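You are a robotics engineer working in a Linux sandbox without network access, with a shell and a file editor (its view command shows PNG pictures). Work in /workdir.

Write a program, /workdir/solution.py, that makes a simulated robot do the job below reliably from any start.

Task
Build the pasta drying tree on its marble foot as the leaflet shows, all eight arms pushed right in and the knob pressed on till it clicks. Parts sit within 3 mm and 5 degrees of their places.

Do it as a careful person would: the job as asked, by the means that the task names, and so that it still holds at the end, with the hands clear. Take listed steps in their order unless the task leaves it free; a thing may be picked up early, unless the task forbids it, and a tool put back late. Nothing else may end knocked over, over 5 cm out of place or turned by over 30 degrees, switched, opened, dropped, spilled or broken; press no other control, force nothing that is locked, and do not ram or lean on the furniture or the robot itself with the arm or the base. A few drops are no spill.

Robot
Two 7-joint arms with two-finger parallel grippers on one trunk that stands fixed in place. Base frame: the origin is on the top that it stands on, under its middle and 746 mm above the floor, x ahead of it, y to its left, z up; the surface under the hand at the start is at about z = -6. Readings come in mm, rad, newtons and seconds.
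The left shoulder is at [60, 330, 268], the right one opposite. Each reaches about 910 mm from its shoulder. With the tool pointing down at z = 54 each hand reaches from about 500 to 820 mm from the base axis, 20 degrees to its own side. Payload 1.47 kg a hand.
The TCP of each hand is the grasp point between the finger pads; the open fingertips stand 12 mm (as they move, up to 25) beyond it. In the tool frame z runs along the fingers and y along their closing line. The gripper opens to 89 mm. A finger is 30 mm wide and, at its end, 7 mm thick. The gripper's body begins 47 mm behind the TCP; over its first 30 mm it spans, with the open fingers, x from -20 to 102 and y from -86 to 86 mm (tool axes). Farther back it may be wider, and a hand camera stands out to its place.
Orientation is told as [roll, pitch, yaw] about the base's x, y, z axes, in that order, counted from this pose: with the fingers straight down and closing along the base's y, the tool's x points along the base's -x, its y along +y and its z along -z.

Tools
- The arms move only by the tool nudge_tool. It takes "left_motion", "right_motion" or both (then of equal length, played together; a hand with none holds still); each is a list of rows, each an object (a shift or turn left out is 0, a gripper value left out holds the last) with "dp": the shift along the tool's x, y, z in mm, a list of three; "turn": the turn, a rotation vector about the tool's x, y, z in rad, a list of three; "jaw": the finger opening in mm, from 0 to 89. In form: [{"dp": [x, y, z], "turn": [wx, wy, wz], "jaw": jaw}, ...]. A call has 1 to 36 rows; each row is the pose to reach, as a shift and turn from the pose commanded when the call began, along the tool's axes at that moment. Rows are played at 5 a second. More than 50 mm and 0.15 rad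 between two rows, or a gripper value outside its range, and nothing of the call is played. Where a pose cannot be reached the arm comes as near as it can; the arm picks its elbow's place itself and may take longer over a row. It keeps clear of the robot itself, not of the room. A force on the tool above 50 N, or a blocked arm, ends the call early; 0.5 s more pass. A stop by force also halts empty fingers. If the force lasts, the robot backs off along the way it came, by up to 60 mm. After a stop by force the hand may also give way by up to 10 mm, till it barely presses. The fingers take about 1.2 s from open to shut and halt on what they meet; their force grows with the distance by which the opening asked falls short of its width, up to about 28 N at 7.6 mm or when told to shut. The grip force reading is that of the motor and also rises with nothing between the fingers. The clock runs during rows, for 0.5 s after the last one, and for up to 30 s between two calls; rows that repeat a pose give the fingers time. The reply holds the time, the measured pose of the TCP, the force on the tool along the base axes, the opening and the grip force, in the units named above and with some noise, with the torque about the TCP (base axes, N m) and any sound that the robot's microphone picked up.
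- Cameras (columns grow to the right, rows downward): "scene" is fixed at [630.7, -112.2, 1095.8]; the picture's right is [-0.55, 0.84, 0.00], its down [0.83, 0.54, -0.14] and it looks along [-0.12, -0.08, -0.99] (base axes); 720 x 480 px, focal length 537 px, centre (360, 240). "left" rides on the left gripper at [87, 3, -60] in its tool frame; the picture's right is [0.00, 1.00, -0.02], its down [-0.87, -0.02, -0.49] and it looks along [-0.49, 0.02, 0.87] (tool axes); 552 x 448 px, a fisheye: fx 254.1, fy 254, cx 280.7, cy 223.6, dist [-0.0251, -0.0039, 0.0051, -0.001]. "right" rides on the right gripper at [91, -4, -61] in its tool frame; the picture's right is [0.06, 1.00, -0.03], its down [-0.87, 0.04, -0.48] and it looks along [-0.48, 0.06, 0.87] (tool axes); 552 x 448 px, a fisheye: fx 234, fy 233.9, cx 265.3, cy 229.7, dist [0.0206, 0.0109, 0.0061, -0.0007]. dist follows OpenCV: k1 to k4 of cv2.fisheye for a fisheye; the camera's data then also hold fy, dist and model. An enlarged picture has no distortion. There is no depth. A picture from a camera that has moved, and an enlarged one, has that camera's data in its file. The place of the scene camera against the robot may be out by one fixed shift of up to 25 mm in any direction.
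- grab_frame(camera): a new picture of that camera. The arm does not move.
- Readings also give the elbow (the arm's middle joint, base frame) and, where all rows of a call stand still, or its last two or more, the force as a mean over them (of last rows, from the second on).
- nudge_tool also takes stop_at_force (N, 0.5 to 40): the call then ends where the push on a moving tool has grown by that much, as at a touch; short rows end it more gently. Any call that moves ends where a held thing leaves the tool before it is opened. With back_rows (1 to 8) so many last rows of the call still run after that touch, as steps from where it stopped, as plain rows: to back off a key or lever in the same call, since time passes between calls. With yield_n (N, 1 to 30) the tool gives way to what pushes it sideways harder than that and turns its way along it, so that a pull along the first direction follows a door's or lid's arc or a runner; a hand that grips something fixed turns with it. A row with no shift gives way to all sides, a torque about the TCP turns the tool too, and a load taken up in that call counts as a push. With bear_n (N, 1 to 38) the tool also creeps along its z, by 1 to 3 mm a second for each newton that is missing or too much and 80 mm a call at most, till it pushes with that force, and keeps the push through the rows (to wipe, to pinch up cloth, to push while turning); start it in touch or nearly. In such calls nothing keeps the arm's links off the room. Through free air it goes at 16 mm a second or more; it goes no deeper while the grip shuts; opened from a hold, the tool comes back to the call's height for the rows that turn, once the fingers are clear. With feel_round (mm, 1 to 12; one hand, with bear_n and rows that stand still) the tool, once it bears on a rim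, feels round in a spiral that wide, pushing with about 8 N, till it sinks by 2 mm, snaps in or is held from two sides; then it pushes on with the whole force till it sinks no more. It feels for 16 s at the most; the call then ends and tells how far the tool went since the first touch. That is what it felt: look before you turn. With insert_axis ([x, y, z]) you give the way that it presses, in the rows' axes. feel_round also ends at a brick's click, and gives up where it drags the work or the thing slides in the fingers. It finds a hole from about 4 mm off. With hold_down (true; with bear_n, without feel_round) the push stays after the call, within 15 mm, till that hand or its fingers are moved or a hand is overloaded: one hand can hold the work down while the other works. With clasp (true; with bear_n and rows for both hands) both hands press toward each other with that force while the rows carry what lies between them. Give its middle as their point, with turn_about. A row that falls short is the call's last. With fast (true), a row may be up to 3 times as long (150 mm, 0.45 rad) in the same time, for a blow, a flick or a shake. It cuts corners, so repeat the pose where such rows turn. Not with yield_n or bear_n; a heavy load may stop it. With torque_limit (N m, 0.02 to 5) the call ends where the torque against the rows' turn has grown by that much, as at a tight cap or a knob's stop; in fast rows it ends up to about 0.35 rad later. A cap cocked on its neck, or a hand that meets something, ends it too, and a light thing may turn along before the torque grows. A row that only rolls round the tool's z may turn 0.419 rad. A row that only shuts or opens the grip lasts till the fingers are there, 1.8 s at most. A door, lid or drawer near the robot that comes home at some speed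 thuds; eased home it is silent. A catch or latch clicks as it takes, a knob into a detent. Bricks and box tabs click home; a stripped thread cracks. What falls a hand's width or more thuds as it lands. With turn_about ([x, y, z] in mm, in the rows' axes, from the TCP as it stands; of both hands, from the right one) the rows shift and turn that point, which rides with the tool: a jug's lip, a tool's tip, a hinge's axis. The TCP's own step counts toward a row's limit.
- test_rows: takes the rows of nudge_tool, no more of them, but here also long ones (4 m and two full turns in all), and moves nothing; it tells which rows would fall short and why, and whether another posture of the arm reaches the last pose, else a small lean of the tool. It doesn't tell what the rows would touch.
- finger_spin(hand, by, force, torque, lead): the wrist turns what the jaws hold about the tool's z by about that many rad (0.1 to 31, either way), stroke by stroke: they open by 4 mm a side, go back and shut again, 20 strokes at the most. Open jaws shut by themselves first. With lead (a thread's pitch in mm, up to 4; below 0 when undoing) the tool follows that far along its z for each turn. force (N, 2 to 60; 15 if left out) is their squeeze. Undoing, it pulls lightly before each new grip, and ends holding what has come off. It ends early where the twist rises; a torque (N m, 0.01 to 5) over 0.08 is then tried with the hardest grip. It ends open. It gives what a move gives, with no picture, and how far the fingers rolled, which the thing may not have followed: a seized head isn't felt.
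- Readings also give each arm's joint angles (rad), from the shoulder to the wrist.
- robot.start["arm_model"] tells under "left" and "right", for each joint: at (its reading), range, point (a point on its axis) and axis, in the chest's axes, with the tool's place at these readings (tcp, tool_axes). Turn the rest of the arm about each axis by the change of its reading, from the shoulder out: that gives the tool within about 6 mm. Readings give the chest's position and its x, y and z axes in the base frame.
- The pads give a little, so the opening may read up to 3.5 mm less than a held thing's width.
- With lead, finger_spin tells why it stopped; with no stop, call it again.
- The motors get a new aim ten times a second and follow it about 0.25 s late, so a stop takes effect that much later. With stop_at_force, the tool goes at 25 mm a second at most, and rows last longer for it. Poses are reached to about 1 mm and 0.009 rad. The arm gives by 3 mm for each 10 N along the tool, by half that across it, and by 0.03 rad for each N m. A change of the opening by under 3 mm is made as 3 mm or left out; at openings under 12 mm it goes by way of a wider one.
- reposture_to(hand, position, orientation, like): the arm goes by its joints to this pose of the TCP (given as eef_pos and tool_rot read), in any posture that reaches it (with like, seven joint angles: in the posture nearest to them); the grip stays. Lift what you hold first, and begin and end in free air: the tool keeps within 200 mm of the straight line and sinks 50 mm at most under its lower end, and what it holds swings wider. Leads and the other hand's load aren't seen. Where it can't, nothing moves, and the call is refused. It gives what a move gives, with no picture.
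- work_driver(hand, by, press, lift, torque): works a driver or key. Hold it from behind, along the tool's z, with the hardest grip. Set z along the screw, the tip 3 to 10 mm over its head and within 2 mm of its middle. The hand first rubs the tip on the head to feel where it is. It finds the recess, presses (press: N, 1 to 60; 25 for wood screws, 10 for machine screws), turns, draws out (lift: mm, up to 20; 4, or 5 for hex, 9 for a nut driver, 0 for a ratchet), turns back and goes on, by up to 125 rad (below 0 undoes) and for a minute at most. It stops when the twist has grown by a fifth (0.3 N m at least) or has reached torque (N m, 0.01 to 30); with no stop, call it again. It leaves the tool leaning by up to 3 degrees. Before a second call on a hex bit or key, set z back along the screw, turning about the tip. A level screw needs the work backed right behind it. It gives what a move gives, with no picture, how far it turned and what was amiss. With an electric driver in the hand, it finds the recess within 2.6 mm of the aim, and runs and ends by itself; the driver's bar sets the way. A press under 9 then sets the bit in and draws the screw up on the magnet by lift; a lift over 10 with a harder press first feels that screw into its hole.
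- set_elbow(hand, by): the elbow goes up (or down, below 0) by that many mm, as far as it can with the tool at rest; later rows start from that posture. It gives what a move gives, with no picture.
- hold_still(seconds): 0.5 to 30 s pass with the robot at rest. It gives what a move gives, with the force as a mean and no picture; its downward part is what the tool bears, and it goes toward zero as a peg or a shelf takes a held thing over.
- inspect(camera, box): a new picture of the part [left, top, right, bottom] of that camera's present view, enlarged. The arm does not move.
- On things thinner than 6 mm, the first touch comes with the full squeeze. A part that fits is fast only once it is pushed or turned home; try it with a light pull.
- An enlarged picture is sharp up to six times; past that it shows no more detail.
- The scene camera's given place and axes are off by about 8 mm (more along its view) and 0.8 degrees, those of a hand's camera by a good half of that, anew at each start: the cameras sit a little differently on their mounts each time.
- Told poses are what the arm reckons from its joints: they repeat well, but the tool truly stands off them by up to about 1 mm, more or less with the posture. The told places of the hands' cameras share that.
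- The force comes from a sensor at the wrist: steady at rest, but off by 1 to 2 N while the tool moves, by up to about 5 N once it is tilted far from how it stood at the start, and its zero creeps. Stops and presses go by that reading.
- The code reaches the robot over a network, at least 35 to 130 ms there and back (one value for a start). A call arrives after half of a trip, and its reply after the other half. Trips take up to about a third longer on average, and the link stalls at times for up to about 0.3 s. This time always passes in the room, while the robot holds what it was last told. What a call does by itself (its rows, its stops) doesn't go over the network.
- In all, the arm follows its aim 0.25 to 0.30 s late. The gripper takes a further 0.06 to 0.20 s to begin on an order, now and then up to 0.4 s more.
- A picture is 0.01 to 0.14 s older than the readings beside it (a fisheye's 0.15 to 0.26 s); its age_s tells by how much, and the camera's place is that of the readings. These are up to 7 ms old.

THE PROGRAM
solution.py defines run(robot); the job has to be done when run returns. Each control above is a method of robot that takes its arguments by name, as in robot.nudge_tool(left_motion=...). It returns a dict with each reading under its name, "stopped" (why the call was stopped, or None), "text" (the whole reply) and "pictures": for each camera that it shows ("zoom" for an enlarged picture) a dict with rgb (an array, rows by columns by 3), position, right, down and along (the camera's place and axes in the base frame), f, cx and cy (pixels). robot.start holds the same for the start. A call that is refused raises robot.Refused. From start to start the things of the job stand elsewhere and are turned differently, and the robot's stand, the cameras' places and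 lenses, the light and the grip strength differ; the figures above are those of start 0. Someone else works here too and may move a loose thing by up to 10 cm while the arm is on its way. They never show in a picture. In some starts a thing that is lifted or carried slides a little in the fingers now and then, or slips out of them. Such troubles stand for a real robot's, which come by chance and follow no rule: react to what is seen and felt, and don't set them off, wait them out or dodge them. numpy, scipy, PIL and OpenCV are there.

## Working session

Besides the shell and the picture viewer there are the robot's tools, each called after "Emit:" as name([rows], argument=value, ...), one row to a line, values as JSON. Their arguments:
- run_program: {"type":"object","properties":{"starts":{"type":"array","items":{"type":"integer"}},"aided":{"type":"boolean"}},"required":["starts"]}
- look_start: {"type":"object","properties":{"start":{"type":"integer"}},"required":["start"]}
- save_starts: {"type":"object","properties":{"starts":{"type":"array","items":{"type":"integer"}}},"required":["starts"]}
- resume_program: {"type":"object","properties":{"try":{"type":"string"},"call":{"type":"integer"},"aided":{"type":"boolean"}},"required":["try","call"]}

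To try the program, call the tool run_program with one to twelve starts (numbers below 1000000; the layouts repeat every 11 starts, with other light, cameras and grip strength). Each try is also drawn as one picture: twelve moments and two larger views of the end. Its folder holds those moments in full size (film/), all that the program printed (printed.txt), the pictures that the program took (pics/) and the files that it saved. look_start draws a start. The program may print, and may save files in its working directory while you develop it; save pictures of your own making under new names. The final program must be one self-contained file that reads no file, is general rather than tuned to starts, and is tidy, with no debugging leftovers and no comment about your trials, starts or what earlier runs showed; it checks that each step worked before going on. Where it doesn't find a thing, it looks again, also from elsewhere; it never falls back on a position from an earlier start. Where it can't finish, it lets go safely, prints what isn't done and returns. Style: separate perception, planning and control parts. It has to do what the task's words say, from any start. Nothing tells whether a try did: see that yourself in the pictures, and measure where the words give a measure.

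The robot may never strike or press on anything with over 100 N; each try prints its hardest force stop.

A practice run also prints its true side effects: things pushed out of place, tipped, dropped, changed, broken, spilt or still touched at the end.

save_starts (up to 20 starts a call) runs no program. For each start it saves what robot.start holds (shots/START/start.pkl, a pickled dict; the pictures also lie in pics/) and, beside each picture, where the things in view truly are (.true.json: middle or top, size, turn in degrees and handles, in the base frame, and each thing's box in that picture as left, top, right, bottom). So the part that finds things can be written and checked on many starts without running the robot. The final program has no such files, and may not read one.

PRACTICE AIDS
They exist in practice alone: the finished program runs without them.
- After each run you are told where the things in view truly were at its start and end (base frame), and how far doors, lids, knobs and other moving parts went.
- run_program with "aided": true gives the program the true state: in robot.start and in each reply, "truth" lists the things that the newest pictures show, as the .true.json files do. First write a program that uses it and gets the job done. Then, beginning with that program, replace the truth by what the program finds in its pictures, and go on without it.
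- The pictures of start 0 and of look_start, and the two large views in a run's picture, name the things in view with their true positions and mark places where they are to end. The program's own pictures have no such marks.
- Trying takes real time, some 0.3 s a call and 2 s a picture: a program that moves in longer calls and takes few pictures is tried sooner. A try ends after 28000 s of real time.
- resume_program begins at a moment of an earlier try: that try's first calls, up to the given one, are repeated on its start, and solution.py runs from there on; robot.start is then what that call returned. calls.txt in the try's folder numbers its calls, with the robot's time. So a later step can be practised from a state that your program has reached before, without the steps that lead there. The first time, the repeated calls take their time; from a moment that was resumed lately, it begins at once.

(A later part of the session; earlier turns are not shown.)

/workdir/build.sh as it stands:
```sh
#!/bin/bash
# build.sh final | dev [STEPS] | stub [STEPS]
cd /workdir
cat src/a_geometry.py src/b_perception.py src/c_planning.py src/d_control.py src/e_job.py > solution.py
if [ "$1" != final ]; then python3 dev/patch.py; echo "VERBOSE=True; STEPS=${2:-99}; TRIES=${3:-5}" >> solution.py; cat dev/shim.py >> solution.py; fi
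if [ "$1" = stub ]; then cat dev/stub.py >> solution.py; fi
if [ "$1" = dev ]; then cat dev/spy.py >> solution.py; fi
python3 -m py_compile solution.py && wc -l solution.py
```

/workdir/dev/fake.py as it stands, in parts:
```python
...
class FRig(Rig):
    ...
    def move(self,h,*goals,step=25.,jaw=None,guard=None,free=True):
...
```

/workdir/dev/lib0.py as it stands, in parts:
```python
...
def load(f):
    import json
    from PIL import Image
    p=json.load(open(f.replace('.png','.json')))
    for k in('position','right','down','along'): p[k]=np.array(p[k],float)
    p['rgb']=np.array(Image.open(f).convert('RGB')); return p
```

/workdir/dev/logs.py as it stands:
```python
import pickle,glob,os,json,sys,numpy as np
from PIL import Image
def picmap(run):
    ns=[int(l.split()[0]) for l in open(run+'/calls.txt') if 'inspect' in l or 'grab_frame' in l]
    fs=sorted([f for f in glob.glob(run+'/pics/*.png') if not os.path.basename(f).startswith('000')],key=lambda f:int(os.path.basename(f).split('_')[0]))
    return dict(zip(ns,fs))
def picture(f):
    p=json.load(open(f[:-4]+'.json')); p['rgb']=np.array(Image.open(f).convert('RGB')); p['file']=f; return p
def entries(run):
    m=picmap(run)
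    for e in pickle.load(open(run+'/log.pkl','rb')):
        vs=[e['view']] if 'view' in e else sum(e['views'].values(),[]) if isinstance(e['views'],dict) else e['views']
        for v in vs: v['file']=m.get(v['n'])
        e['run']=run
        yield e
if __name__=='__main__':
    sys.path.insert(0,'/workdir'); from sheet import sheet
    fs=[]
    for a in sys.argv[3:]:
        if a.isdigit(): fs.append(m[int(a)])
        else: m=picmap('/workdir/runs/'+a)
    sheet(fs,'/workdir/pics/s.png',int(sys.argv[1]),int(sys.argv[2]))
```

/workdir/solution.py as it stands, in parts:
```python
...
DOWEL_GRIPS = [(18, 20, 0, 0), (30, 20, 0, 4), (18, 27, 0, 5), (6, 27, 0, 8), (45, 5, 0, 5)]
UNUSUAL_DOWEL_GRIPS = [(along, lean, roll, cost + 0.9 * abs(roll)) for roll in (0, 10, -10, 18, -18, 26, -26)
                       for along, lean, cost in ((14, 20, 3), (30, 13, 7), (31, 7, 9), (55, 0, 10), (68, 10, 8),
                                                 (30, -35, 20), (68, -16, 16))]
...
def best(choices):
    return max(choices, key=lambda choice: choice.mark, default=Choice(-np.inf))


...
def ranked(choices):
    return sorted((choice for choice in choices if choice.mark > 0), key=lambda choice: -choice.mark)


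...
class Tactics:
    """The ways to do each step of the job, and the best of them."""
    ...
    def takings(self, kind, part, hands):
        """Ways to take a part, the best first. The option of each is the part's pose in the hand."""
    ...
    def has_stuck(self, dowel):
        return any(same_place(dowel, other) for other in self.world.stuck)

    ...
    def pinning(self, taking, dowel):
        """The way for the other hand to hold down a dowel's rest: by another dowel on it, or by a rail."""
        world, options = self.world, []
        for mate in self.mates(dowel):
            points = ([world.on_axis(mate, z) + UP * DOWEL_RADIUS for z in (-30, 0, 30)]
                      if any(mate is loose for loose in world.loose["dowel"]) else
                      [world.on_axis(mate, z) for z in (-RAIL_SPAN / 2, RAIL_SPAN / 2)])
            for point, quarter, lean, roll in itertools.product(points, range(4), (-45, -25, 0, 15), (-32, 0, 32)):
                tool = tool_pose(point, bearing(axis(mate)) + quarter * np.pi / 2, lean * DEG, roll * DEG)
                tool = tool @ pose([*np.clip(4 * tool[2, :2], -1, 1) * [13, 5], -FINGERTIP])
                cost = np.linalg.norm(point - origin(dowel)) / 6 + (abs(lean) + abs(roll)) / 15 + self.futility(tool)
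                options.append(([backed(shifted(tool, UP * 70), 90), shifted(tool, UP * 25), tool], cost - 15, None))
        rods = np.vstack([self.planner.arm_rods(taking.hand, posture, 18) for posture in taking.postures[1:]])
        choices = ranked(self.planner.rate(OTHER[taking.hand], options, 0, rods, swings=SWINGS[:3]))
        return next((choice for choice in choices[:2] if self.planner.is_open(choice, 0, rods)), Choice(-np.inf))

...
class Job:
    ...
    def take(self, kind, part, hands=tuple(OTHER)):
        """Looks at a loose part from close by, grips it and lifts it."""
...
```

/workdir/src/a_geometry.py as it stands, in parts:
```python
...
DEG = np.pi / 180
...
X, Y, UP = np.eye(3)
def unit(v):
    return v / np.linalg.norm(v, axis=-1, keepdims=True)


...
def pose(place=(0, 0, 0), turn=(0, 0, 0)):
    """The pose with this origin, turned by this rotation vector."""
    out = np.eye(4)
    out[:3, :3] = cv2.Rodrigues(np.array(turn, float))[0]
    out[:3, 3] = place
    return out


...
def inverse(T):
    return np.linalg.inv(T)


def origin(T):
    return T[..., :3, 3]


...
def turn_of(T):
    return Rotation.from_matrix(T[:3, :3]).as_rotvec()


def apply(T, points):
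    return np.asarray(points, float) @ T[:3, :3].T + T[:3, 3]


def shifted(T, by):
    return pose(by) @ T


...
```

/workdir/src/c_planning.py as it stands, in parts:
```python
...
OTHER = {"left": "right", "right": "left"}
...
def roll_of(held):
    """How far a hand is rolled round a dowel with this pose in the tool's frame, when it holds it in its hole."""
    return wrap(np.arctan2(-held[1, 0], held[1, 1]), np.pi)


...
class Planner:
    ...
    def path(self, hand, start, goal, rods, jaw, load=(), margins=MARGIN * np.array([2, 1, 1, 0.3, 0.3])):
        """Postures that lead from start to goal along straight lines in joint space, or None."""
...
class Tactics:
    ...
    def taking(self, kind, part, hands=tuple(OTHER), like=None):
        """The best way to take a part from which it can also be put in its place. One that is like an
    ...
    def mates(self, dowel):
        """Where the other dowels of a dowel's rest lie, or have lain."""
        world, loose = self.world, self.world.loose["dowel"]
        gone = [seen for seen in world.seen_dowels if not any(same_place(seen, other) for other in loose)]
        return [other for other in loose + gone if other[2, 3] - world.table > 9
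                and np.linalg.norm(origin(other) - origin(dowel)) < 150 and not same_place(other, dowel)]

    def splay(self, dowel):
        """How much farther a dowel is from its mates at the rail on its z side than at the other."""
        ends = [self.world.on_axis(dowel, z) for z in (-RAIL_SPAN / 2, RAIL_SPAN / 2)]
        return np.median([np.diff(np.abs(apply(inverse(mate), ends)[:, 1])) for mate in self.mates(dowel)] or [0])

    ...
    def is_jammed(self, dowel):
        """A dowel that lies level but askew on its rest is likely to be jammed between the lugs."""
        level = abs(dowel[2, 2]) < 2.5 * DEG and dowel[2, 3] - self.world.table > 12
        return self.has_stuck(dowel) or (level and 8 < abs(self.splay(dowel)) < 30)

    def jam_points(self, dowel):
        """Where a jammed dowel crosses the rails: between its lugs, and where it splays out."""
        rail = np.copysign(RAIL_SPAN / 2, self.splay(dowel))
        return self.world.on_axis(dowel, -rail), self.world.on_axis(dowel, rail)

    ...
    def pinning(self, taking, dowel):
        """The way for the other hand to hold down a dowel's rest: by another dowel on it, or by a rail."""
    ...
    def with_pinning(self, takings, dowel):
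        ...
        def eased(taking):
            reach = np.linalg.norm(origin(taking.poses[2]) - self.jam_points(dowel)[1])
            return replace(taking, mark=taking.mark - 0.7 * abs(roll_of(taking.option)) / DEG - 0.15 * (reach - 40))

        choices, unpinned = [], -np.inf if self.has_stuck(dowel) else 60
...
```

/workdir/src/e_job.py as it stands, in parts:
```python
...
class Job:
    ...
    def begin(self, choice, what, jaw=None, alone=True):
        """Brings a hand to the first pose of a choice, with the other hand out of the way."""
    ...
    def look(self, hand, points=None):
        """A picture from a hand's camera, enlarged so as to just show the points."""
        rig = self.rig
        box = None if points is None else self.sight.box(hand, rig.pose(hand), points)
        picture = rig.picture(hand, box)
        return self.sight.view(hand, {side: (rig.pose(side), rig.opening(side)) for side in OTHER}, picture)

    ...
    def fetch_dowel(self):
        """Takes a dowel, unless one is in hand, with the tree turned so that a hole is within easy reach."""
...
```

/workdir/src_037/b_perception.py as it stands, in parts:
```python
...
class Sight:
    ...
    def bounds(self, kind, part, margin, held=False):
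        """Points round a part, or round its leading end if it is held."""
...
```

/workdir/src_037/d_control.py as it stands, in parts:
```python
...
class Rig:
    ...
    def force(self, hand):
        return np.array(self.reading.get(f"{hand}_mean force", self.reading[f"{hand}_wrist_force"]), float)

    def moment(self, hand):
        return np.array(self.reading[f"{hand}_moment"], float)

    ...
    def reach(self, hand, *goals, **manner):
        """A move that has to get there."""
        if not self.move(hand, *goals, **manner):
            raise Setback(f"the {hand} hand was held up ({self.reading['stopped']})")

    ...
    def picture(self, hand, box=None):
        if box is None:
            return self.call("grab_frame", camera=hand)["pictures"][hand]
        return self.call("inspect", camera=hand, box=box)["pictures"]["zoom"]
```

```bash
cd /workdir && export OMP_NUM_THREADS=1; cat > dev/x6.py <<'E'
ORDER=['roll','yaw','saw']
class Done(Exception): pass
def unhook(self,taking,dowel):
    rig,hand=self.rig,taking.hand
    choice=self.tactics.pinning(taking,dowel)
    helper=self.begin(choice,"hold the rest down",jaw=0,alone=False)
    clear,over,touch=choice.poses
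    rig.reach(helper,over,step=12)
    idle={side:rig.force(side) for side in OTHER}; M0=rig.moment(hand)
    rig.move(helper,shifted(touch,-UP*14),step=2,guard=8,free=False)
    for _ in range(4):
        push=rig.force(helper)-idle[helper]
        rig.move(helper,shifted(rig.aim[helper],np.clip((push-26*UP)/[5,5,2],-6,6)),step=2,free=False)
    A,B=self.tactics.jam_points(dowel); u=unit(B-A); side=np.cross(UP,u)
    m=np.mean([origin(x) for x in self.tactics.mates(dowel)],0); side*=np.sign((B-m)@side); R=np.array([u,side,UP])
    g0=rig.aim[hand]; p0=rig.pose(hand); h0=origin(rig.pose(helper))
    print('X grip',R@(origin(g0)-A),'pin',R@(h0-A))
    def show(tag):
        v=self.look(hand,self.sight.bounds('dowel',dowel,18)); T=v.picture['truth']
        d=min([t for t in T if t['name']=='dowel arm'],key=lambda t:np.linalg.norm(t['centre']-origin(dowel)))
        r=[t for t in T if 'rest' in t['name'] and np.linalg.norm(t['centre']-origin(dowel))<120][0]
        print('X',tag,v.picture['n'],'F',R@(rig.force(hand)-idle[hand]),'M',R@(rig.moment(hand)-M0)*10,'d',R@(origin(rig.pose(hand))-origin(p0)),R@turn_of(rig.pose(hand)@inverse(p0))/DEG,'pin',(rig.force(helper)-idle[helper])[2].round(),(origin(rig.pose(helper))-h0)[2].round(1),'dow',d['yaw'],d['tilt'],d['foot_top_z'],'rest',r['yaw'],r['tilt'],r['foot_top_z'])
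    def about(p,w): return pose(p,w)@pose(-p)
    up=lambda a:about(A,a*DEG*np.cross(u,UP))
    def go(*ms,step=2): rig.move(hand,*[m@g0 for m in ms],step=step,free=False)
    show('0')
    for way in ORDER:
        go(up(4)); show('up4')
        if way=='roll':
            for a in (15,-15,0): go(up(4)@about(A,a*DEG*np.cross(side,UP)),step=4); show('roll%d'%a)
        if way=='yaw':
            for a in (4,-4,0): go(about(A,a*DEG*np.cross(u,side))@up(5)); show('yaw%d'%a)
        if way=='saw':
            for a in (6,-6,0): go(pose(u*a)@up(5)); show('saw%d'%a)
        go(pose(UP*4)@up(6)); show('test')
        if (idle[hand]-rig.force(hand))[2]<2.5: print('X FREE'); break
    raise Done
Job.unhook=unhook
def experiment(job):
    w=job.world
    d=max(w.loose['dowel'],key=lambda d:abs(job.tactics.splay(d))*(abs(d[2,2])<0.06))
    print('X splays',[(origin(d).round().tolist(),round(job.tactics.splay(d),1),round(d[2,2]/DEG,1),round(d[2,3]-w.table,1),job.tactics.is_jammed(d)) for d in w.loose['dowel']])
    w.stuck.append(d.copy())
    try: job.fetch_dowel()
    except Done: pass
E
python3 dev/mkresume.py 041_start43 6 dev/x6.py
```

```text
2452 solution.py
state at call 131
```

Emit:
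resume_program(try="041_start43", call=131, aided=true)

```text
start 43: the program ran to its end; ended at 256 s after 25 calls; force stops 0; side effects: none; picture: runs/042_start43/film.png
truly, at the start (base frame, mm): marble foot middle [349.0, -126.0, 7.0], turned 162.0 degrees; square post middle [446.0, -14.0, 7.0], turned -92.0 degrees; round head middle [333.0, -391.0, 32.0], turned 139.0 degrees; dowel arm middle [601.0, -298.0, 11.0], turned -155.0 degrees; dowel arm middle [578.0, -265.0, 11.0], turned -155.0 degrees; dowel arm middle [561.0, -228.0, 11.0], turned -155.0 degrees; dowel arm middle [546.0, -183.0, 11.0], turned -163.0 degrees; dowel arm middle [229.0, 46.0, 11.0], turned -163.0 degrees; dowel arm middle [217.0, 85.0, 11.0], turned -163.0 degrees; dowel arm middle [214.0, 126.0, 11.0], turned -163.0 degrees; dowel arm middle [194.0, 162.0, 11.0], turned -163.0 degrees; green knob middle [114.0, -166.0, 8.0], turned -125.0 degrees; leaflet middle [327.0, -605.0, 127.0], turned 142.0 degrees; dowel rest middle [569.0, -246.0, 3.0], turned 115.0 degrees; dowel rest middle [211.0, 104.0, 3.0], turned 107.0 degrees
truly, at the end (base frame, mm): marble foot middle [349.0, -126.0, 7.0], turned 162.0 degrees; square post middle [349.0, -126.0, 87.0], turned -107.0 degrees; round head middle [350.0, -126.0, 191.0], turned 164.0 degrees; dowel arm middle [601.0, -298.0, 11.0], turned -155.0 degrees; dowel arm middle [578.0, -265.0, 11.0], turned -155.0 degrees; dowel arm middle [561.0, -228.0, 11.0], turned -155.0 degrees; dowel arm middle [546.0, -183.0, 11.0], turned -163.0 degrees; dowel arm middle [229.0, 46.0, 11.0], turned -163.0 degrees; dowel arm middle [217.0, 85.0, 11.0], turned -163.0 degrees; dowel arm middle [214.0,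 126.0, 11.0], turned -163.0 degrees; dowel arm middle [194.0, 162.0, 11.0], turned -163.0 degrees; green knob middle [114.0, -166.0, 8.0], turned -125.0 degrees; dowel rest middle [569.0, -246.0, 3.0], turned 115.0 degrees; dowel rest middle [211.0, 104.0, 3.0], turned 107.0 degrees; leaflet middle [327.0, -605.0, 127.0], turned 142.0 degrees
044, in fetch_dowel
    self.take("dowel", dowel, [hand])
    ~~~~~~~~~^^^^^^^^^^^^^^^^^^^^^^^^
  File "solution.py", line 1788, in take
    self.grasp(hand, kind, grasp, bite(choice.option) - LEAST_BITE if kind == "dowel" else 4.5)
    ~~~~~~~~~~^^^^^^^^^^^^^^^^^^^^^^^^^^^^^^^^^^^^^^^^^^^^^^^^^^^^^^^^^^^^^^^^^^^^^^^^^^^^^^^^^
  File "solution.py", line 1827, in grasp
    raise Setback(f"the fingers met something above the {kind}")
<run_path>.Setback: the fingers met something above the dowel
```

```bash
cd /workdir && cut -c1-260 runs/042_start43/printed.txt | head -40; awk '/arm_1/,/arm_2/' runs/041_start43/printed.txt | cut -c1-200 | head -22
```

```text
X splays [([214.0, 125.0, 6.0], np.float64(0.7), np.float64(-4.1), np.float64(10.6), np.False_), ([194.0, 162.0, 4.0], np.float64(0.7), np.float64(-3.0), np.float64(9.2), np.False_), ([217.0, 83.0, 6.0], np.float64(1.4), np.float64(-4.3), np.float64(10.8), np.
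   . 1 close_in rep r 212.0 [ 446.7 -189.3  303.4] F [-0.2  0.3  0.3] M [-0.06, -0.03, 0.0] o 49.6 dq 0.01 
   . 2 close_in rep r 214.3 [ 482.  -214.1  168.6] F [-0.4 -0.3  0.2] M [0.06, -0.06, 0.02] o 49.6 dq 0.09 
   . 3 close_in rep r 216.6 [ 496.  -198.1  109.3] F [-0.5  0.5  0.3] M [-0.08, -0.08, 0.0] o 49.6 dq 0.00 
   . 4 close_in nud r 218.1 [ 496.1 -198.   109.3] F [-0.6  0.4  0.3] M [-0.05, -0.07, 0.0] o 55.7  
   . 5 locate nud r 219.7 [ 479.9 -146.1  109.4] F [-0.   0.6  0.4] M [-0.08, -0.03, -0.01] o 55.7  
   . 7 locate nud r 221.5 [ 496.4 -198.7  109.4] F [-0.2  0.3  0.4] M [-0.12, -0.05, 0.0] o 55.7  
  fit locate dowel n [6, 8] mark 0.88 at [ 545.5 -184.3   12. ] moved [-1.1 -1.1  1.6] [-0.4  0.4  0.8] err [-0.5 -1.3  1. ] yaw 0.2 tilt 90.6/0
  fit   found dowel [ 545.5 -184.3   12. ] tilt 91
   . 9 close_in rep r 230.5 [ 473.5 -168.5  108.7] F [-0.1  0.1  0.1] M [-0.01, -0.01, -0.01] o 55.7 dq 0.02 
   . 10 close_in rep r 233.2 [ 470.6 -166.1   84.6] F [-0.3 -0.1  0.6] M [0.01, -0.07, 0.0] o 55.7 dq 0.02 
   . 11 close_in rep r 236.0 [ 490.6 -154.2  113.1] F [-0.1  0.5  0.4] M [-0.08, -0.02, 0.0] o 55.7 dq 0.03 
   . 12 close_in rep r 238.4 [ 495.7 -199.5  111.8] F [-0.7  1.   0.4] M [-0.15, -0.1, 0.0] o 55.7 dq 0.02 
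   . 13 close_in nud r 239.7 [ 495.7 -199.5  111.7] F [-0.1  0.6  0.4] M [-0.11, -0.06, 0.0] o 55.7  
   . 14 locate nud r 241.3 [ 511.7 -252.   111.2] F [0.1 0.2 0.4] M [-0.06, -0.02, 0.0] o 55.7  
   . 16 locate nud r 243.1 [ 495.5 -199.8  111.4] F [-0.4  0.7  0.4] M [-0.04, -0.03, 0.0] o 55.7  
  fit locate dowel n [15, 17] mark 0.93 at [ 546.1 -183.5   11.2] moved [ 0.6  0.8 -0.9] [-0.1 -0.3  0.3] err [ 0.1 -0.5  0.2] yaw 0.3 tilt 90.3/0
  fit   found dowel [ 546.1 -183.5   11.2] tilt 90
   . 18 take nud r 251.3 [ 495.1 -199.6   50.3] F [-0.   0.5  0. ] M [-0.06, -0.08, 0.01] o 17.7  
   . 20 grasp nud r 253.4 [ 496.1 -199.5   35.6] F [-0.8  0.5  1.2] M [-0.07, -0.07, 0.0] o 17.7  ["stopped in row 7 (right hand): the force on the tool changed by as much as was asked; the commanded pose now lies on the row's line, as far along as t"]
   . 21 grasp nud r 254.7 [ 495.9 -199.4   35.7] F [-1.1  0.8  1.8] M [-0.09, -0.04, 0.0] o 17.7  ["stopped in row 3 (right hand): the force on the tool changed by as much as was asked; the commanded pose now lies on the row's line, as far along as t"]
   . 22 ease nud r 255.9 [ 496.  -199.4   36.8] F [-0.4  0.2  0.4] M [-0.02, -0.08, 0.0] o 17.7  
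Traceback (most recent call last):
  File "solution.py", line 2506, in run
    try: experiment(job)
         ~~~~~~~~~~^^^^^
  File "solution.py", line 2499, in experiment
    try: job.fetch_dowel()
         ~~~~~~~~~~~~~~~^^
  File "solution.py", line 2044, in fetch_dowel
    self.take("dowel", dowel, [hand])
    ~~~~~~~~~^^^^^^^^^^^^^^^^^^^^^^^^
  File "solution.py", line 1788, in take
    self.grasp(hand, kind, grasp, bite(choice.option) - LEAST_BITE if kind == "dowel" else 4.5)
    ~~~~~~~~~~^^^^^^^^^^^^^^^^^^^^^^^^^^^^^^^^^^^^^^^^^^^^^^^^^^^^^^^^^^^^^^^^^^^^^^^^^^^^^^^^^
  File "solution.py", line 1827, in grasp
    raise Setback(f"the fingers met something above the {kind}")
<run_path>.Setback: the fingers met something above the dowel

                                                                                                                                                                                                                                                                    
## arm_1 call 131 t 200.9 real 227
   . 132 park rep r 207.2 [ 430.  -355.7  369.8] F [-0.1  0.6  0.4] M [-0.1, -0.02, 0.01] o 49.6 dq 0.01 
   . 133 close_in rep l 209.7 [564.4 121.5 321.4] F [-0.4 -0.2  0. ] M [0.02, -0.05, 0.0] o 55.3 dq 0.03 
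   . 134 close_in rep l 213.0 [ 509.1 -194.4  110.3] F [-0.2  0.   0.1] M [-0.01, -0.03, 0.0] o 55.3 dq 0.06 
   . 135 close_in nud l 214.3 [ 509.2 -194.3  110.5] F [-0.3 -0.   0.1] M [-0.01, -0.04, 0.0] o 55.3  
   . 136 locate nud l 215.8 [ 499.  -160.4  111.3] F [-0.4  0.  -0.1] M [0.05, -0.04, 0.01] o 55.3  
   . 138 locate nud l 217.4 [ 508.8 -193.8  110.8] F [-0.2 -0.3  0.1] M [-0.02, -0.06, -0.01] o 55.3  
  fit locate dowel n [137, 139] mark 0.93 at [ 545.2 -183.4   12.6] moved [-1.3 -0.3  2.2] [-0.5  0.4 -0.4] err [-0.8 -0.4  1.6] yaw 0.3 tilt 90.7/0
  fit   found dowel [ 545.2 -183.4   12.6] tilt 91
   . 140 take nud l 220.6 [ 515.2 -192.2   53.2] F [-0.1 -0.1 -0.1] M [0.01, -0.02, 0.01] o 18.1  
   . 142 grasp nud l 223.3 [ 515.2 -192.5   29.6] F [-0.2 -0.2  0.2] M [0.03, -0.03, 0.0] o 18.1  
   . 143 grasp nud l 225.2 [ 515.2 -192.5   29.7] F [-0.3 -0.3  0.3] M [0.04, -0.07, -0.01] o 10.4  
   . 144 unhook nud r 228.3 [ 430.1 -356.3  370. ] F [-0.   0.4  0.2] M [-0.07, 0.02, 0.0] o 0.0  
   . 145 unhook rep r 229.9 [ 553.4 -311.2  314.9] F [0.  0.4 0.2] M [-0.07, -0.03, 0.01] o 0.0 dq 0.01 
   . 146 unhook rep r 231.4 [ 628.2 -258.9  184.2] F [-0.5  0.7 -0.1] M [-0.05, -0.09, 0.01] o 0.0 dq 0.02 
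   . 147 unhook nud r 232.7 [ 628.2 -259.3  184.3] F [-0.5  0.6  0.4] M [-0.09, -0.09, 0.02] o 0.0  
   . 148 unhook nud r 236.0 [ 587.4 -227.2   65. ] F [-0.4  1.   0.3] M [-0.13, -0.05, 0.05] o 0.0  
   . 149 unhook nud r 239.7 [ 588.6 -227.5   42.5] F [-0.8  0.5  1.7] M [-0.14, -0.1, 0.04] o 0.0  ["stopped in row 16 (right hand): the force on the tool changed by as much as was asked; the commande
   . 150 unhook nud r 241.6 [ 588.7 -228.4   42.1] F [-3.8 -1.6 12.2] M [-0.07, -0.02, 0.11] o 0.0  
   . 151 unhook nud r 243.4 [ 589.  -228.4   41.8] F [-7.3 -2.2 21.9] M [0.06, 0.0, 0.11] o 0.0  
   . 152 unhook nud r 244.9 [ 589.1 -228.4   41.6] F [-5.1 -0.6 24.4] M [0.15, -0.06, 0.06] o 0.0  
   . 153 unhook nud r 246.2 [ 589.  -228.5   41.6] F [-3.8 -0.3 25.5] M [0.19, -0.1, 0.08] o 0.0  
```

```bash
cd /workdir && export OMP_NUM_THREADS=1; cp -r src src_041; python3 - <<'E'
import sys; sys.path.insert(0,'dev'); from ed import *
sub('c','''            reach = np.linalg.norm(origin(taking.poses[2]) - self.jam_points(dowel)[1])
            return replace(taking, mark=taking.mark - 0.7 * abs(roll_of(taking.option)) / DEG - 0.15 * (reach - 40))
''','''            reach = abs(apply(inverse(taking.poses[2]), self.jam_points(dowel)[1])[0])
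            cost = 0.7 * abs(roll_of(taking.option)) / DEG + (0.15 * (reach - 35) if reach > 20 else 30)
            return replace(taking, mark=taking.mark - cost)
''')
E
python3 dev/mkresume.py 041_start43 6 dev/x6.py
```

```text
2453 solution.py
state at call 131
```

Emit:
resume_program(try="041_start43", call=131, aided=true)

```text
start 43: the program ran to its end; ended at 277 s after 55 calls; force stops 0; side effects: yd tree arm2 is still touched; yd tree arm4 is still touched; picture: runs/043_start43/film.png
truly, at the start (base frame, mm): marble foot middle [349.0, -126.0, 7.0], turned 162.0 degrees; square post middle [446.0, -14.0, 7.0], turned -92.0 degrees; round head middle [333.0, -391.0, 32.0], turned 139.0 degrees; dowel arm middle [601.0, -298.0, 11.0], turned -155.0 degrees; dowel arm middle [578.0, -265.0, 11.0], turned -155.0 degrees; dowel arm middle [561.0, -228.0, 11.0], turned -155.0 degrees; dowel arm middle [546.0, -183.0, 11.0], turned -163.0 degrees; dowel arm middle [229.0, 46.0, 11.0], turned -163.0 degrees; dowel arm middle [217.0, 85.0, 11.0], turned -163.0 degrees; dowel arm middle [214.0, 126.0, 11.0], turned -163.0 degrees; dowel arm middle [194.0, 162.0, 11.0], turned -163.0 degrees; green knob middle [114.0, -166.0, 8.0], turned -125.0 degrees; leaflet middle [327.0, -605.0, 127.0], turned 142.0 degrees; dowel rest middle [569.0, -246.0, 3.0], turned 115.0 degrees; dowel rest middle [211.0, 104.0, 3.0], turned 107.0 degrees
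truly, at the end (base frame, mm): marble foot middle [349.0, -126.0, 7.0], turned 162.0 degrees; square post middle [349.0, -126.0, 87.0], turned -108.0 degrees; round head middle [350.0, -126.0, 191.0], turned 163.0 degrees; dowel arm middle [605.0, -296.0, 11.0], turned -153.0 degrees; dowel arm middle [581.0, -264.0, 12.0], turned -152.0 degrees; dowel arm middle [561.0, -228.0, 12.0], turned -152.0 degrees; dowel arm middle [545.0, -184.0, 13.0], turned -160.0 degrees; dowel arm middle [229.0, 46.0, 11.0], turned -163.0 degrees; dowel arm middle [217.0, 85.0, 11.0], turned -163.0 degrees; dowel arm middle [214.0, 126.0, 11.0], turned -163.0 degrees; dowel arm middle [194.0, 162.0, 11.0], turned -163.0 degrees; green knob middle [114.0, -166.0, 8.0], turned -125.0 degrees; dowel rest middle [571.0, -245.0, 4.0], turned 118.0 degrees; leaflet middle [327.0, -605.0, 127.0], turned 142.0 degrees; dowel rest middle [211.0, 104.0, 3.0], turned 107.0 degrees
.0]
   . 49 unhook nud l 274.8 [ 564.4 -167.3   31. ] F [ 1.9 -1.1 -0.3] M [0.02, -0.06, -0.04] o 10.8  
X saw0 50 F [-2.1 -1.4 -0.4] M [ 0.5 -0.  -0.3] d [-2.1  3.9  1. ] [ 8.7  4.8 -0. ] pin 22.0 -0.2 dow -161.0 0 [6.0, 17.0] rest 117.0 0 [-6.0, 11.0]
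   . 51 unhook nud l 276.6 [ 562.4 -167.1   31.8] F [ 1.3 -2.4 -5.4] M [0.19, -0.18, 0.05] o 10.8  
X test 52 F [-1.1 -2.5 -5.5] M [-0.7 -1.7  0.6] d [-0.2  4.7  1.8] [8.1 5.7 0.2] pin 23.0 0.2 dow -160.0 1 [7.0, 18.0] rest 118.0 0 [-6.0, 12.0]
```

```bash
cd /workdir && grep -a "^X" $(ls -d runs/* | tail -1)/printed.txt | cut -c1-230 | tail -n +2
```

```text
X grip [32.7  5.8 17.6] pin [ 73.6 -86.   32.3]
X 0 22 F [-1.8  0.1 -0.1] M [ 0.2 -0.4  0.4] d [0. 0. 0.] [0. 0. 0.] pin 25.0 0.0 dow -162.0 0 [6.0, 17.0] rest 116.0 0 [-6.0, 11.0]
X up4 24 F [-2.4 -2.1 -4.4] M [ 0.7 -3.  -0.5] d [-0.9  0.  -0.9] [-0.2  3.6 -0.4] pin 25.0 0.0 dow -162.0 0 [6.0, 17.0] rest 116.0 0 [-6.0, 11.0]
X roll15 26 F [-2.3 -3.6 -4. ] M [ 0.  -1.   0.7] d [-0.  -1.6  0.2] [-6.4  4.  -0.1] pin 25.0 0.0 dow -161.0 0 [6.0, 17.0] rest 116.0 0 [-6.0, 11.0]
X roll-15 28 F [-1.4 -2.  -0.4] M [-0.6 -1.3 -1.7] d [ 0.   7.7 -3.2] [23.5  3.7  0.1] pin 24.0 -0.3 dow -161.0 0 [6.0, 17.0] rest 116.0 0 [-6.0, 11.0]
X roll0 30 F [-0.7  0.  -0.3] M [ 0.6 -1.1 -0.3] d [-0.3  3.8  0.7] [8.7 4.  0.2] pin 23.0 -0.3 dow -161.0 0 [6.0, 17.0] rest 117.0 0 [-6.0, 11.0]
X test 32 F [-1.1 -4.6 -5.4] M [ 0.8 -2.7  0.1] d [0.1 4.6 0.7] [8.8 5.8 0.1] pin 24.0 -0.3 dow -161.0 0 [6.0, 17.0] rest 117.0 0 [-6.0, 11.0]
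X up4 34 F [ 1.5  1.7 -0.3] M [ 0.3  1.3 -1.5] d [0.3 4.5 0.9] [8.5 4.4 0.1] pin 23.0 -0.3 dow -161.0 0 [6.0, 17.0] rest 117.0 0 [-6.0, 11.0]
X yaw4 36 F [ 0.9 -4.3 -0.3] M [0.2 0.9 4.1] d [-1.1  4.5  1. ] [ 8.6  4.8 -3. ] pin 23.0 -0.2 dow -161.0 0 [6.0, 17.0] rest 117.0 0 [-6.0, 11.0]
X yaw-4 38 F [ 1.4  5.7 -0.3] M [-0.8 -1.4 -4.8] d [-0.8  4.6  1. ] [8.4 5.1 3.1] pin 23.0 -0.2 dow -161.0 0 [6.0, 17.0] rest 117.0 0 [-6.0, 11.0]
X yaw0 40 F [ 0.9  0.6 -0.2] M [ 0.4 -1.1 -0.1] d [-1.2  4.4  1. ] [8.7 4.8 0.4] pin 22.0 -0.2 dow -161.0 0 [6.0, 17.0] rest 117.0 0 [-6.0, 11.0]
X test 42 F [-1.4 -3.3 -5. ] M [ 0.6 -2.2  0.6] d [-0.5  5.   0.9] [8.7 5.7 0.2] pin 23.0 -0.2 dow -160.0 0 [6.0, 17.0] rest 117.0 0 [-6.0, 11.0]
X up4 44 F [ 1.   3.1 -0.2] M [-0.3  1.4 -0.2] d [-0.5  4.9  0.9] [8.7 4.4 0.1] pin 23.0 -0.2 dow -161.0 0 [6.0, 17.0] rest 117.0 0 [-6.0, 11.0]
X saw6 46 F [-4.3  1.  -1.3] M [ 0.3 -1.3  1.6] d [0.6 5.  0.9] [8.7 4.2 0.4] pin 23.0 -0.2 dow -160.0 0 [6.0, 17.0] rest 118.0 0 [-6.0, 11.0]
X saw-6 48 F [ 4.6  3.3 -0.3] M [-0.5  0.5 -2.4] d [-2.8  3.5  0.8] [ 8.5  5.1 -0.6] pin 22.0 -0.2 dow -161.0 0 [6.0, 17.0] rest 117.0 0 [-6.0, 11.0]
X saw0 50 F [-2.1 -1.4 -0.4] M [ 0.5 -0.  -0.3] d [-2.1  3.9  1. ] [ 8.7  4.8 -0. ] pin 22.0 -0.2 dow -161.0 0 [6.0, 17.0] rest 117.0 0 [-6.0, 11.0]
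X test 52 F [-1.1 -2.5 -5.5] M [-0.7 -1.7  0.6] d [-0.2  4.7  1.8] [8.1 5.7 0.2] pin 23.0 0.2 dow -160.0 1 [7.0, 18.0] rest 118.0 0 [-6.0, 12.0]
```

```bash
cd /workdir && for r in 037_start34 036_start43; do echo == $r; awk '/arm_1/,/arm_2/' runs/$r/printed.txt | grep -a "unhook nud\|^lift\|^Setback\|grasp nud\|take nud\|fit locate\|check_hold" | cut -c1-190 | sed 's/   \. //; s/ nud//; s/\["stopped.*/STOP/' | tail -32 | head -31; done; python3 - <<'E'
import pickle,numpy as np,glob
for run in ['036_start34','036_start43','037_start34','037_start43','041_start34','041_start43']:
    L=pickle.load(open('runs/'+run+'/log.pkl','rb')); o=[]
    first=None
    for e in L:
        if e['f']=='rest':
            a,b=e['views']; p=e['part'][:3,3]
            if first is None: first=p
            if np.linalg.norm(p-first)>15: continue
            tool=min((h[0] for h in a['hands']),key=lambda T:np.linalg.norm(T[:3,3]-p))
            d=min([t for t in a['truth'] if t['name']=='dowel arm'],key=lambda t:np.linalg.norm(t['centre']-p))
            o.append('roll %.0f %s %s t%d'%(np.degrees(np.arcsin(tool[2,1])),d['foot_top_z'],d['yaw'],d['tilt']))
    print(run,' | '.join(o))
E
```

```text
== 037_start34
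  fit locate dowel n [164, 166] mark 0.82 at [236.7  21.1   9.6] moved [0.4 2.6 8.5] [-0.4  0.1  1.7] err [-0.3 -0.9  1.6] yaw -0.3 tilt 90.3/0
167 take l 246.4 [214.5  -6.7  52. ] F [-0.1 -0.1 -0.1] M [-0.05, -0.03, -0.02] o 18.0  
169 grasp l 249.1 [214.8  -7.2  28.3] F [0.2 0.3 0.3] M [-0.02, -0.01, 0.0] o 18.0  
170 grasp l 251.1 [214.8  -7.2  28.4] F [0.3 0.1 0.4] M [-0.06, 0.03, -0.04] o 10.3  
171 unhook r 253.4 [ 429.3 -356.5  369.9] F [-1.2  0.1  0.3] M [-0.01, -0.18, -0.01] o 0.0  
174 unhook r 260.0 [254.8 109.6 176.6] F [-1.  -0.  -0.3] M [-0.04, -0.08, 0.05] o 0.0  
175 unhook r 263.2 [211.6  81.5  57.3] F [-0.9  0.1 -0. ] M [-0.03, -0.12, 0.07] o 0.0  
176 unhook r 266.4 [211.7  81.1  38.4] F [-1.3 -0.5  1.4] M [-0.03, -0.14, 0.06] o 0.0  STOP
177 unhook r 268.0 [211.6  81.4  37.9] F [-2.6 -5.1 15.8] M [-0.31, -0.11, 0.06] o 0.0  
178 unhook l 270.4 [212.5  -7.7  29.5] F [-3.4  1.1 -0.2] M [-0.06, 0.06, 0.46] o 10.8  
179 unhook l 273.5 [214.4  -4.1  37.6] F [-0.6  3.2 -6.4] M [0.16, -0.11, 0.21] o 10.8  
180 unhook l 275.1 [214.3  -4.2  40.1] F [-0.3  4.2 -7.2] M [0.19, -0.05, 0.14] o 10.8  
181 unhook l 276.7 [214.3  -3.9  43.3] F [-0.1  4.3 -7.6] M [0.2, -0.01, 0.14] o 10.8  
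182 unhook l 278.3 [214.3  -7.7  49.9] F [ 0.  -0.3 -0.7] M [0.05, -0.01, 0.0] o 10.3  
183 unhook r 282.2 [253.9 110.3 176. ] F [-0.7 -0.3  0.2] M [-0.02, -0.06, 0.01] o 0.0  
184 take l 284.0 [214.7  -7.5  51.5] F [ 0.1 -0.5 -0.4] M [0.07, 0.0, 0.0] o 10.3  
lift [236.7  21.1   9.6] [([180.0, 57.0, 0.0], 150.0, 0)] [([179.0, 60.0, 0.0], 148.0, 0)]
186 take l 286.1 [202.4 -23.1 108.9] F [ 0.3 -0.3 -0.2] M [0.07, 0.07, 0.03] o 10.3  
  fit check_hold dowel n [187] mark 0.75 at [223.4   5.   88.6] moved [1.2 0.3 1.2] [-0.4 -0.9 -0. ] err [-0.6 -0.   0.6] yaw 0.2 tilt 88.7/2
197 grasp r 307.5 [393.9 -92.3 228.4] F [-0.8 -0.3  0.3] M [0.04, -0.12, 0.0] o 49.9  
198 grasp r 309.3 [393.9 -92.3 228.5] F [-0.8 -0.4  0.4] M [0.04, -0.12, 0.0] o 28.8  
  fit check_hold dowel n [199] mark 0.84 at [426.8  68.2 199.8] moved [ 0.2 -0.1 -0.4] [ 0.1 -0.  -0.1] err [0.8 0.2 0.8] yaw 0.3 tilt 84.8/5
== 036_start43
  fit locate dowel n [141, 143] mark 0.77 at [ 545.4 -184.    11.1] moved [-1.7 -0.8 -0.1] [-0.2 -0.  -1.1] err [-0.6 -1.   0.1] yaw 0.3 tilt 90.1/0
144 take l 215.7 [ 574.5 -171.1   51.6] F [-0.2 -0.6 -0.2] M [0.02, -0.04, 0.01] o 18.1  
146 grasp l 218.1 [ 574.6 -170.8   35. ] F [ 0.2 -0.4  1. ] M [0.03, -0.07, 0.0] o 18.1  STOP
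147 grasp l 219.3 [ 575.  -171.8   34.9] F [ 0.  -0.6  0.8] M [0.05, -0.05, 0.0] o 18.1  STOP
Setback: the fingers met something above the dowel.
  fit locate dowel n [155, 157] mark 0.89 at [ 546.8 -185.7   11.9] moved [ 1.4 -1.7  0.7] [ 0.2 -0.5  0.9] err [-0.2 -0.7  0.9] yaw 0.1 tilt 89.7/0
  fit locate dowel n [161, 163] mark 0.89 at [ 546.8 -185.1   12.4] moved [-0.   0.5  0.5] [-0.1  0.7  3.5] err [-0.2 -0.1  1.4] yaw 0.2 tilt 90.3/0
164 take r 255.1 [ 528.9 -196.7   53.6] F [-0.   1.   0.1] M [-0.13, -0.06, -0.05] o 17.7  
166 grasp r 258.1 [ 528.7 -196.2   30.7] F [0.  1.  0.5] M [-0.18, 0.02, -0.03] o 17.7  
167 grasp r 259.9 [ 528.7 -196.2   30.7] F [-0.   1.1  0.5] M [-0.18, 0.05, -0.05] o 10.8  
168 take r 262.2 [ 529.3 -197.1   54.6] F [-0.3  1.  -0.2] M [-0.11, 0.03, -0.04] o 10.8  
lift [ 546.8 -185.1   12.4] [([570.0, -248.0, 3.0], 115.0, 0)] [([570.0, -248.0, 26.0], 115.0, 0)]
170 take r 265.2 [ 529.2 -196.8   30.5] F [-0.4  1.3  0.1] M [-0.2, -0.03, -0.04] o 10.8  
Setback: the rest came up with the dowel.
  fit locate dowel n [177, 179] mark 0.84 at [230.1  45.8  12.8] moved [0.6 3.3 6.4] [-2.3 -5.4  1.2] err [ 1.1 -0.2  1.8] yaw -0.5 tilt 89.5/0
  fit locate dowel n [177, 179] mark 0.79 at [218.9  84.   12.9] moved [1.3 2.  7.2] [-1.4 -5.1  0.5] err [ 1.9 -1.   1.9] yaw -0.7 tilt 89.3/0
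180 take r 286.5 [253.1  52.6  55.4] F [0.2 0.3 0.4] M [-0.02, 0.01, 0.01] o 17.7  
182 grasp r 289.5 [253.4  52.6  31.3] F [-0.5  0.2  0.7] M [0.0, -0.13, 0.01] o 17.7  
183 grasp r 291.2 [253.4  52.6  31.2] F [-0.5  0.1  0.9] M [0.0, -0.1, 0.01] o 10.4  
184 take r 293.2 [253.3  52.8  55.3] F [-0.5 -0.1  0.2] M [0.01, -0.08, 0.0] o 10.4  
186 take r 295.4 [272.5  58.3 112.2] F [-0.7  0.2  0.4] M [-0.03, -0.11, 0.02] o 10.4  
  fit check_hold dowel n [187] mark 0.87 at [248.3  51.   93. ] moved [-0.7  0.1  1. ] [0.1 0.2 0.2] err [0.3 0.  1. ] yaw -0.4 tilt 89.7/0
197 grasp l 314.1 [ 349.7 -125.9  232.7] F [-0.3 -0.4  0.1] M [0.07, -0.06, 0.0] o 50.0  
198 grasp l 316.2 [ 349.8 -125.9  232.8] F [-0.3 -0.4  0.2] M [0.08, -0.05, -0.01] o 28.9  
  fit check_hold dowel n [199] mark 0.87 at [ 301.7 -282.   202.3] moved [-0.  0.  0.] [-0.1 -0.   0.2] err [-0.3 -0.   0.3] yaw -0.5 tilt 85.0/5
036_start34 roll -0 [3.0, 13.0] -127.0 t0 | roll -0 [3.0, 13.0] -127.0 t0 | roll 0 [3.0, 13.0] -127.0 t0
036_start43 roll 18 [6.0, 17.0] -163.0 t0 | roll 26 [6.0, 17.0] -163.0 t0 | roll 26 [6.0, 17.0] -163.0 t0 | roll 26 [6.0, 17.0] -163.0 t0 | roll 26 [6.0, 17.0] -164.0 t0 | roll 26 [6.0, 17.0] -164.0 t0 | roll 26 [6.0, 17.0] -164.0 t1
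037_start34 roll 0 [3.0, 13.0] -127.0 t0
037_start43 roll 10 [6.0, 17.0] -163.0 t0 | roll 26 [6.0, 17.0] -163.0 t0 | roll 26 [6.0, 17.0] -162.0 t0 | roll 26 [6.0, 17.0] -161.0 t0 | roll 0 [6.0, 17.0] -158.0 t0
041_start34 roll 0 [3.0, 13.0] -127.0 t0 | roll 0 [3.0, 13.0] -127.0 t0 | roll 0 [3.0, 14.0] -127.0 t0 | roll -0 [3.0, 14.0] -127.0 t0 | roll -0 [3.0, 14.0] -127.0 t0 | roll -0 [3.0, 14.0] -127.0 t0 | roll 0 [3.0, 14.0] -127.0 t0 | roll -0 [3.0, 15.0] -127.0 t0
041_start43 roll 0 [6.0, 17.0] -163.0 t0 | roll 0 [6.0, 17.0] -163.0 t0 | roll 0 [6.0, 17.0] -163.0 t0 | roll 0 [6.0, 18.0] -163.0 t0 | roll 0 [6.0, 18.0] -163.0 t0
```

```bash
cd /workdir && export OMP_NUM_THREADS=1; cat dev/loose.py | head -30; sed -n 250,332p src/c_planning.py
```

```text
"""python3 dev/loose.py KINDS UPSET RUN... : replays the first fit of each collect/locate through fit_loose"""
import sys,time; sys.path[:0]=['/workdir','/workdir/dev']
import solution as S, numpy as np
from logs import *
np.set_printoptions(precision=1,suppress=True,linewidth=200)
N={'post':'square post','head':'round head','dowel':'dowel arm','knob':'green knob'}
kinds,upset=sys.argv[1].split(','),int(sys.argv[2]); quiet='-q' in sys.argv
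marks=[]
_i=S.Fit.__init__
def init(s,*a): _i(s,*a); marks.append((round(float(s.mark),2),int(S.tilt_of(s.part)/S.DEG)))
S.Fit.__init__=init
n=0
for run in [a for a in sys.argv[3:] if a[0]!='-']:
    seen=set()
    for e in entries(run):
        if e['f']!='fit' or e['who'] not in('collect','locate') or e['kind'] not in kinds: continue
        key=tuple(v['n'] for v in e['views'])
        if key in seen: continue
        seen.add(key)
        w=S.World(); vars(w).update(e['world']); w.upset=bool(upset); k=e['kind']
        sg=S.Sight.__new__(S.Sight); sg.world=w
        views=[S.View(picture(v['file']),v['camera'],v['hands']) for v in e['views']]
        marks.clear(); t0=time.time(); r=sg.fit_loose(k,e['guess'],views); dt=time.time()-t0
        mid=w.middle(k,e['guess'] if r is None else r); n+=1
        ts=sorted([t for t in e['views'][-1]['truth'] or [] if t['name']==N[k]],key=lambda t:np.linalg.norm(mid-t['centre']))
        d=mid-ts[0]['centre'] if ts else np.full(3,999.)
        good=(r is None and np.linalg.norm(d)>40) or (r is not None and np.linalg.norm(d)<7 and (k in S.LONG or abs(S.tilt_of(r)/S.DEG-ts[0]['tilt'])<8))
        if not good or (not quiet and r is not None): print('' if good else 'BAD',run[5:],e['who'],k,key,None if r is None else int(S.tilt_of(r)/S.DEG),'err',d,ts[:1] and ts[0]['tilt'],marks,'%.1fs'%dt,flush=True)
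print(n,'cases')
    return sorted((choice for choice in choices if choice.mark > 0), key=lambda choice: -choice.mark)


class Planner:
    """Chooses postures and paths that keep clear of the robot, the tree and the room."""

    def __init__(self, world, arms):
        self.world, self.arms = world, arms
        self.random = np.random.default_rng(0)
        self.rest = {}
        self.way_back = {hand: np.zeros((0, 7)) for hand in arms}
        self.balked = []            # hands and postures that they have failed to reach
        for hand, arm in arms.items():
            self.rest[hand] = arm.solve(tool_pose(arm.base + [370, 0.08 * arm.base[1], 370], 0)[None], 0.0)[0][0]

    def obstacles(self, without=None):
        world, s = self.world, self.world.scale
        rods = list(MAST)
        if without != "head":
            rods += [(*world.on_axis(head, 30), *world.on_axis(head, 42), 42 * s) for head in world.loose["head"]]
        if world.post_stands and without != "tree":
            rods.append((*origin(world.foot), *world.on_axis(world.foot, 150), 19 * s))
        if world.head is not None and without != "tree":
            rods.append((*world.on_axis(world.head, 36), *world.on_axis(world.head, 42), 42 * s))
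            for hole in world.filled:
                dowel = world.seat(hole)
                rods.append((*world.on_axis(dowel, -60), *world.on_axis(dowel, 78), 8 * s))
        return np.array(rods)

    def arm_rods(self, hand, posture, jaw=40.0, load=()):
        centres, radii = self.arms[hand].balls(posture[None], jaw, load)
        return np.column_stack([centres[0], centres[0], radii])

    def parked(self, hand):
        """An arm at rest, with the berth that the robot gives it."""
        return self.arm_rods(hand, self.rest[hand]) + 18 * np.eye(7)[6]

    def room_gaps(self, centres, radii):
        """Only the space over and just around the parts counts as free. It widens with height."""
        bases = [(x, 0.92 * arm.base[1]) for arm in self.arms.values() for x in (0, 110)]
        parked = [(x, 0.92 * arm.base[1]) for arm in self.arms.values() for x in (-80, 430)]
        height = centres[..., 2] - self.world.table
        low = np.minimum(80 + 0.45 * height, 185) - beyond_hull(bases + self.world.outline, centres)
        high = np.minimum(185 - beyond_hull(bases + parked + self.world.outline, centres), height - HEADROOM + MARGIN)
        return (np.maximum(low, high) - radii).min(1)

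    def gaps(self, hand, Q, rods, jaw, load=(), fingers=True):
        """For each posture, an arm's clearance from itself, the rods, the table and the room."""
        centres, radii = self.arms[hand].balls(Q, jaw, load, fingers)
        own = np.linalg.norm(centres[:, WRIST_BALL:, None] - centres[:, None, :UPPER_ARM_BALLS], axis=-1)
        own = (own - radii[WRIST_BALL:, None] - radii[:UPPER_ARM_BALLS]).min((1, 2))
        centres, radii = centres[:, COLUMN_BALLS:], radii[COLUMN_BALLS:]
        table = (centres[..., 2] - radii).min(1) - self.world.table - CLUTTER
        return np.column_stack([own, rod_gaps(centres, radii, rods), MARGIN + 15 * table,
                                MARGIN + 2 * (self.room_gaps(centres, radii) - MARGIN)])

    def room(self, hand, posture, tools, rods, jaw):
        """The clearance that an arm has in each of some tool poses near its present posture."""
        arm = self.arms[hand]
        Q, reached = arm.follow(tools, np.tile(posture, (len(tools), 1)))
        return reached * np.minimum(self.gaps(hand, Q, rods, jaw).min(1), 130 * arm.freedom(Q))

    def rate(self, hand, options, jaw, rods=None, without=None, swings=SWINGS, fingers=False):
        """Marks for options, each (tool poses in turn, cost, tag). A mark below 0 rules one out."""
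        arm = self.arms[hand]
        if not options:
            return []
        if rods is None:
            rods = self.parked(OTHER[hand])
        rods = np.vstack([self.obstacles(without), rods])
        poses = np.repeat(np.array([option[0] for option in options]), len(swings), 0)
        swing = np.tile(swings, len(options))
        postures = np.zeros(poses.shape[:2] + (7,))
        room = np.full(len(poses), AMPLE)
        alive = np.arange(len(poses))
        for k, opening in enumerate(np.broadcast_to(jaw, poses.shape[1])):
            Q, reached = (arm.follow(poses[alive, k], postures[alive, k - 1]) if k
                          else arm.solve(poses[:, 0], swing))
            postures[alive, k] = Q
            gap = np.minimum(self.gaps(hand, Q, rods, opening, fingers=fingers).min(1), 130 * arm.freedom(Q))
            room[alive] = np.where(reached, np.minimum(room[alive], gap), -np.inf)
            alive = alive[room[alive] >= MARGIN]
            if not len(alive):
```

```bash
cd /workdir && export OMP_NUM_THREADS=1; python3 - <<'E'
s=open('dev/x6.py').read()
a=s.index("    show('0')"); b=s.index("    raise Done")
s=s[:a]+'''    show('0')
    for k in range(1,9):
        go(pose(UP*2.5*k)); show('up%d'%k)
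        if k>2 and (idle[hand]-rig.force(hand))[2]<2.5: print('X FREE'); break
'''+s[b:]
s=s.replace('26*UP','34*UP')
s+='''
DOWEL_GRIPS[:]=[(80,10,0,-12),(80,20,0,-12),(80,0,0,-12)]; UNUSUAL_DOWEL_GRIPS[:]=[(80,-16,0,-12),(80,15,10,0),(80,15,-10,0)]
def with_pinning(self,takings,dowel):
    out=[]
    for t in takings:
        if np.linalg.norm(origin(t.poses[2])-self.jam_points(dowel)[1])<60:
            p=self.pinning(t,dowel); print('Y',t.hand,round(t.mark),p.mark); out.append(replace(t,mark=min(t.mark,p.mark)))
    return ranked(out)
Tactics.with_pinning=with_pinning
Tactics.taking=lambda self,kind,part,hands=tuple(OTHER),like=None: best(self.takings(kind,part,hands))
Job.fetch_dowel=lambda self:self.take('dowel',[d for d in self.world.loose['dowel'] if self.tactics.has_stuck(d)][0])
'''
open('dev/x7.py','w').write(s)
E
python3 dev/mkresume.py 041_start43 6 dev/x7.py; sed -i 's/cost = np.linalg.norm(point - origin(dowel)) \/ 6/cost = np.linalg.norm(point - self.jam_points(dowel)[1]) \/ 3/' solution.py
```

```text
2453 solution.py
state at call 131
```

Emit:
resume_program(try="041_start43", call=131, aided=true)

```text
start 43: the program ran to its end; ended at 226 s after 15 calls; force stops 0; side effects: yd tree rest left is still touched; yd tree arm4 is still touched; picture: runs/044_start43/film.png
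truly, at the start (base frame, mm): marble foot middle [349.0, -126.0, 7.0], turned 162.0 degrees; square post middle [446.0, -14.0, 7.0], turned -92.0 degrees; round head middle [333.0, -391.0, 32.0], turned 139.0 degrees; dowel arm middle [601.0, -298.0, 11.0], turned -155.0 degrees; dowel arm middle [578.0, -265.0, 11.0], turned -155.0 degrees; dowel arm middle [561.0, -228.0, 11.0], turned -155.0 degrees; dowel arm middle [546.0, -183.0, 11.0], turned -163.0 degrees; dowel arm middle [229.0, 46.0, 11.0], turned -163.0 degrees; dowel arm middle [217.0, 85.0, 11.0], turned -163.0 degrees; dowel arm middle [214.0, 126.0, 11.0], turned -163.0 degrees; dowel arm middle [194.0, 162.0, 11.0], turned -163.0 degrees; green knob middle [114.0, -166.0, 8.0], turned -125.0 degrees; leaflet middle [327.0, -605.0, 127.0], turned 142.0 degrees; dowel rest middle [569.0, -246.0, 3.0], turned 115.0 degrees; dowel rest middle [211.0, 104.0, 3.0], turned 107.0 degrees
truly, at the end (base frame, mm): marble foot middle [349.0, -126.0, 7.0], turned 162.0 degrees; square post middle [349.0, -126.0, 87.0], turned -108.0 degrees; round head middle [350.0, -126.0, 191.0], turned 163.0 degrees; dowel arm middle [600.0, -297.0, 11.0], turned -155.0 degrees; dowel arm middle [577.0, -263.0, 11.0], turned -155.0 degrees; dowel arm middle [560.0, -226.0, 11.0], turned -155.0 degrees; dowel arm middle [546.0, -181.0, 11.0], turned -163.0 degrees; dowel arm middle [229.0, 46.0, 11.0], turned -163.0 degrees; dowel arm middle [217.0, 85.0, 11.0], turned -163.0 degrees; dowel arm middle [214.0, 126.0, 11.0], turned -163.0 degrees; dowel arm middle [194.0, 162.0, 11.0], turned -163.0 degrees; green knob middle [114.0, -166.0, 8.0], turned -125.0 degrees; dowel rest middle [569.0, -244.0, 3.0], turned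 115.0 degrees; dowel rest middle [211.0, 104.0, 3.0], turned 107.0 degrees; leaflet middle [327.0, -605.0, 127.0], turned 142.0 degrees
^^^^^^^^^^^^^^^^^^^^^^^^^^^^^^^^^^^^^^^^^^^^^^^^^^^^^^^^^^^^^^^^^^^^^^^^
  File "solution.py", line 1789, in take
    self.grasp(hand, kind, grasp, bite(choice.option) - LEAST_BITE if kind == "dowel" else 4.5)
    ~~~~~~~~~~^^^^^^^^^^^^^^^^^^^^^^^^^^^^^^^^^^^^^^^^^^^^^^^^^^^^^^^^^^^^^^^^^^^^^^^^^^^^^^^^^
  File "solution.py", line 1832, in grasp
    raise Setback(f"the fingers shut to {width} mm, which is not the {kind}")
<run_path>.Setback: the fingers shut to 14.8 mm, which is not the dowel
```

```bash
cd /workdir && grep -a "^X\|^Y" $(ls -d runs/* | tail -1)/printed.txt | cut -c1-230 | tail -n +2
```

```text
Y right 107 75.58272991543318
Y right 107 75.09605756968483
```

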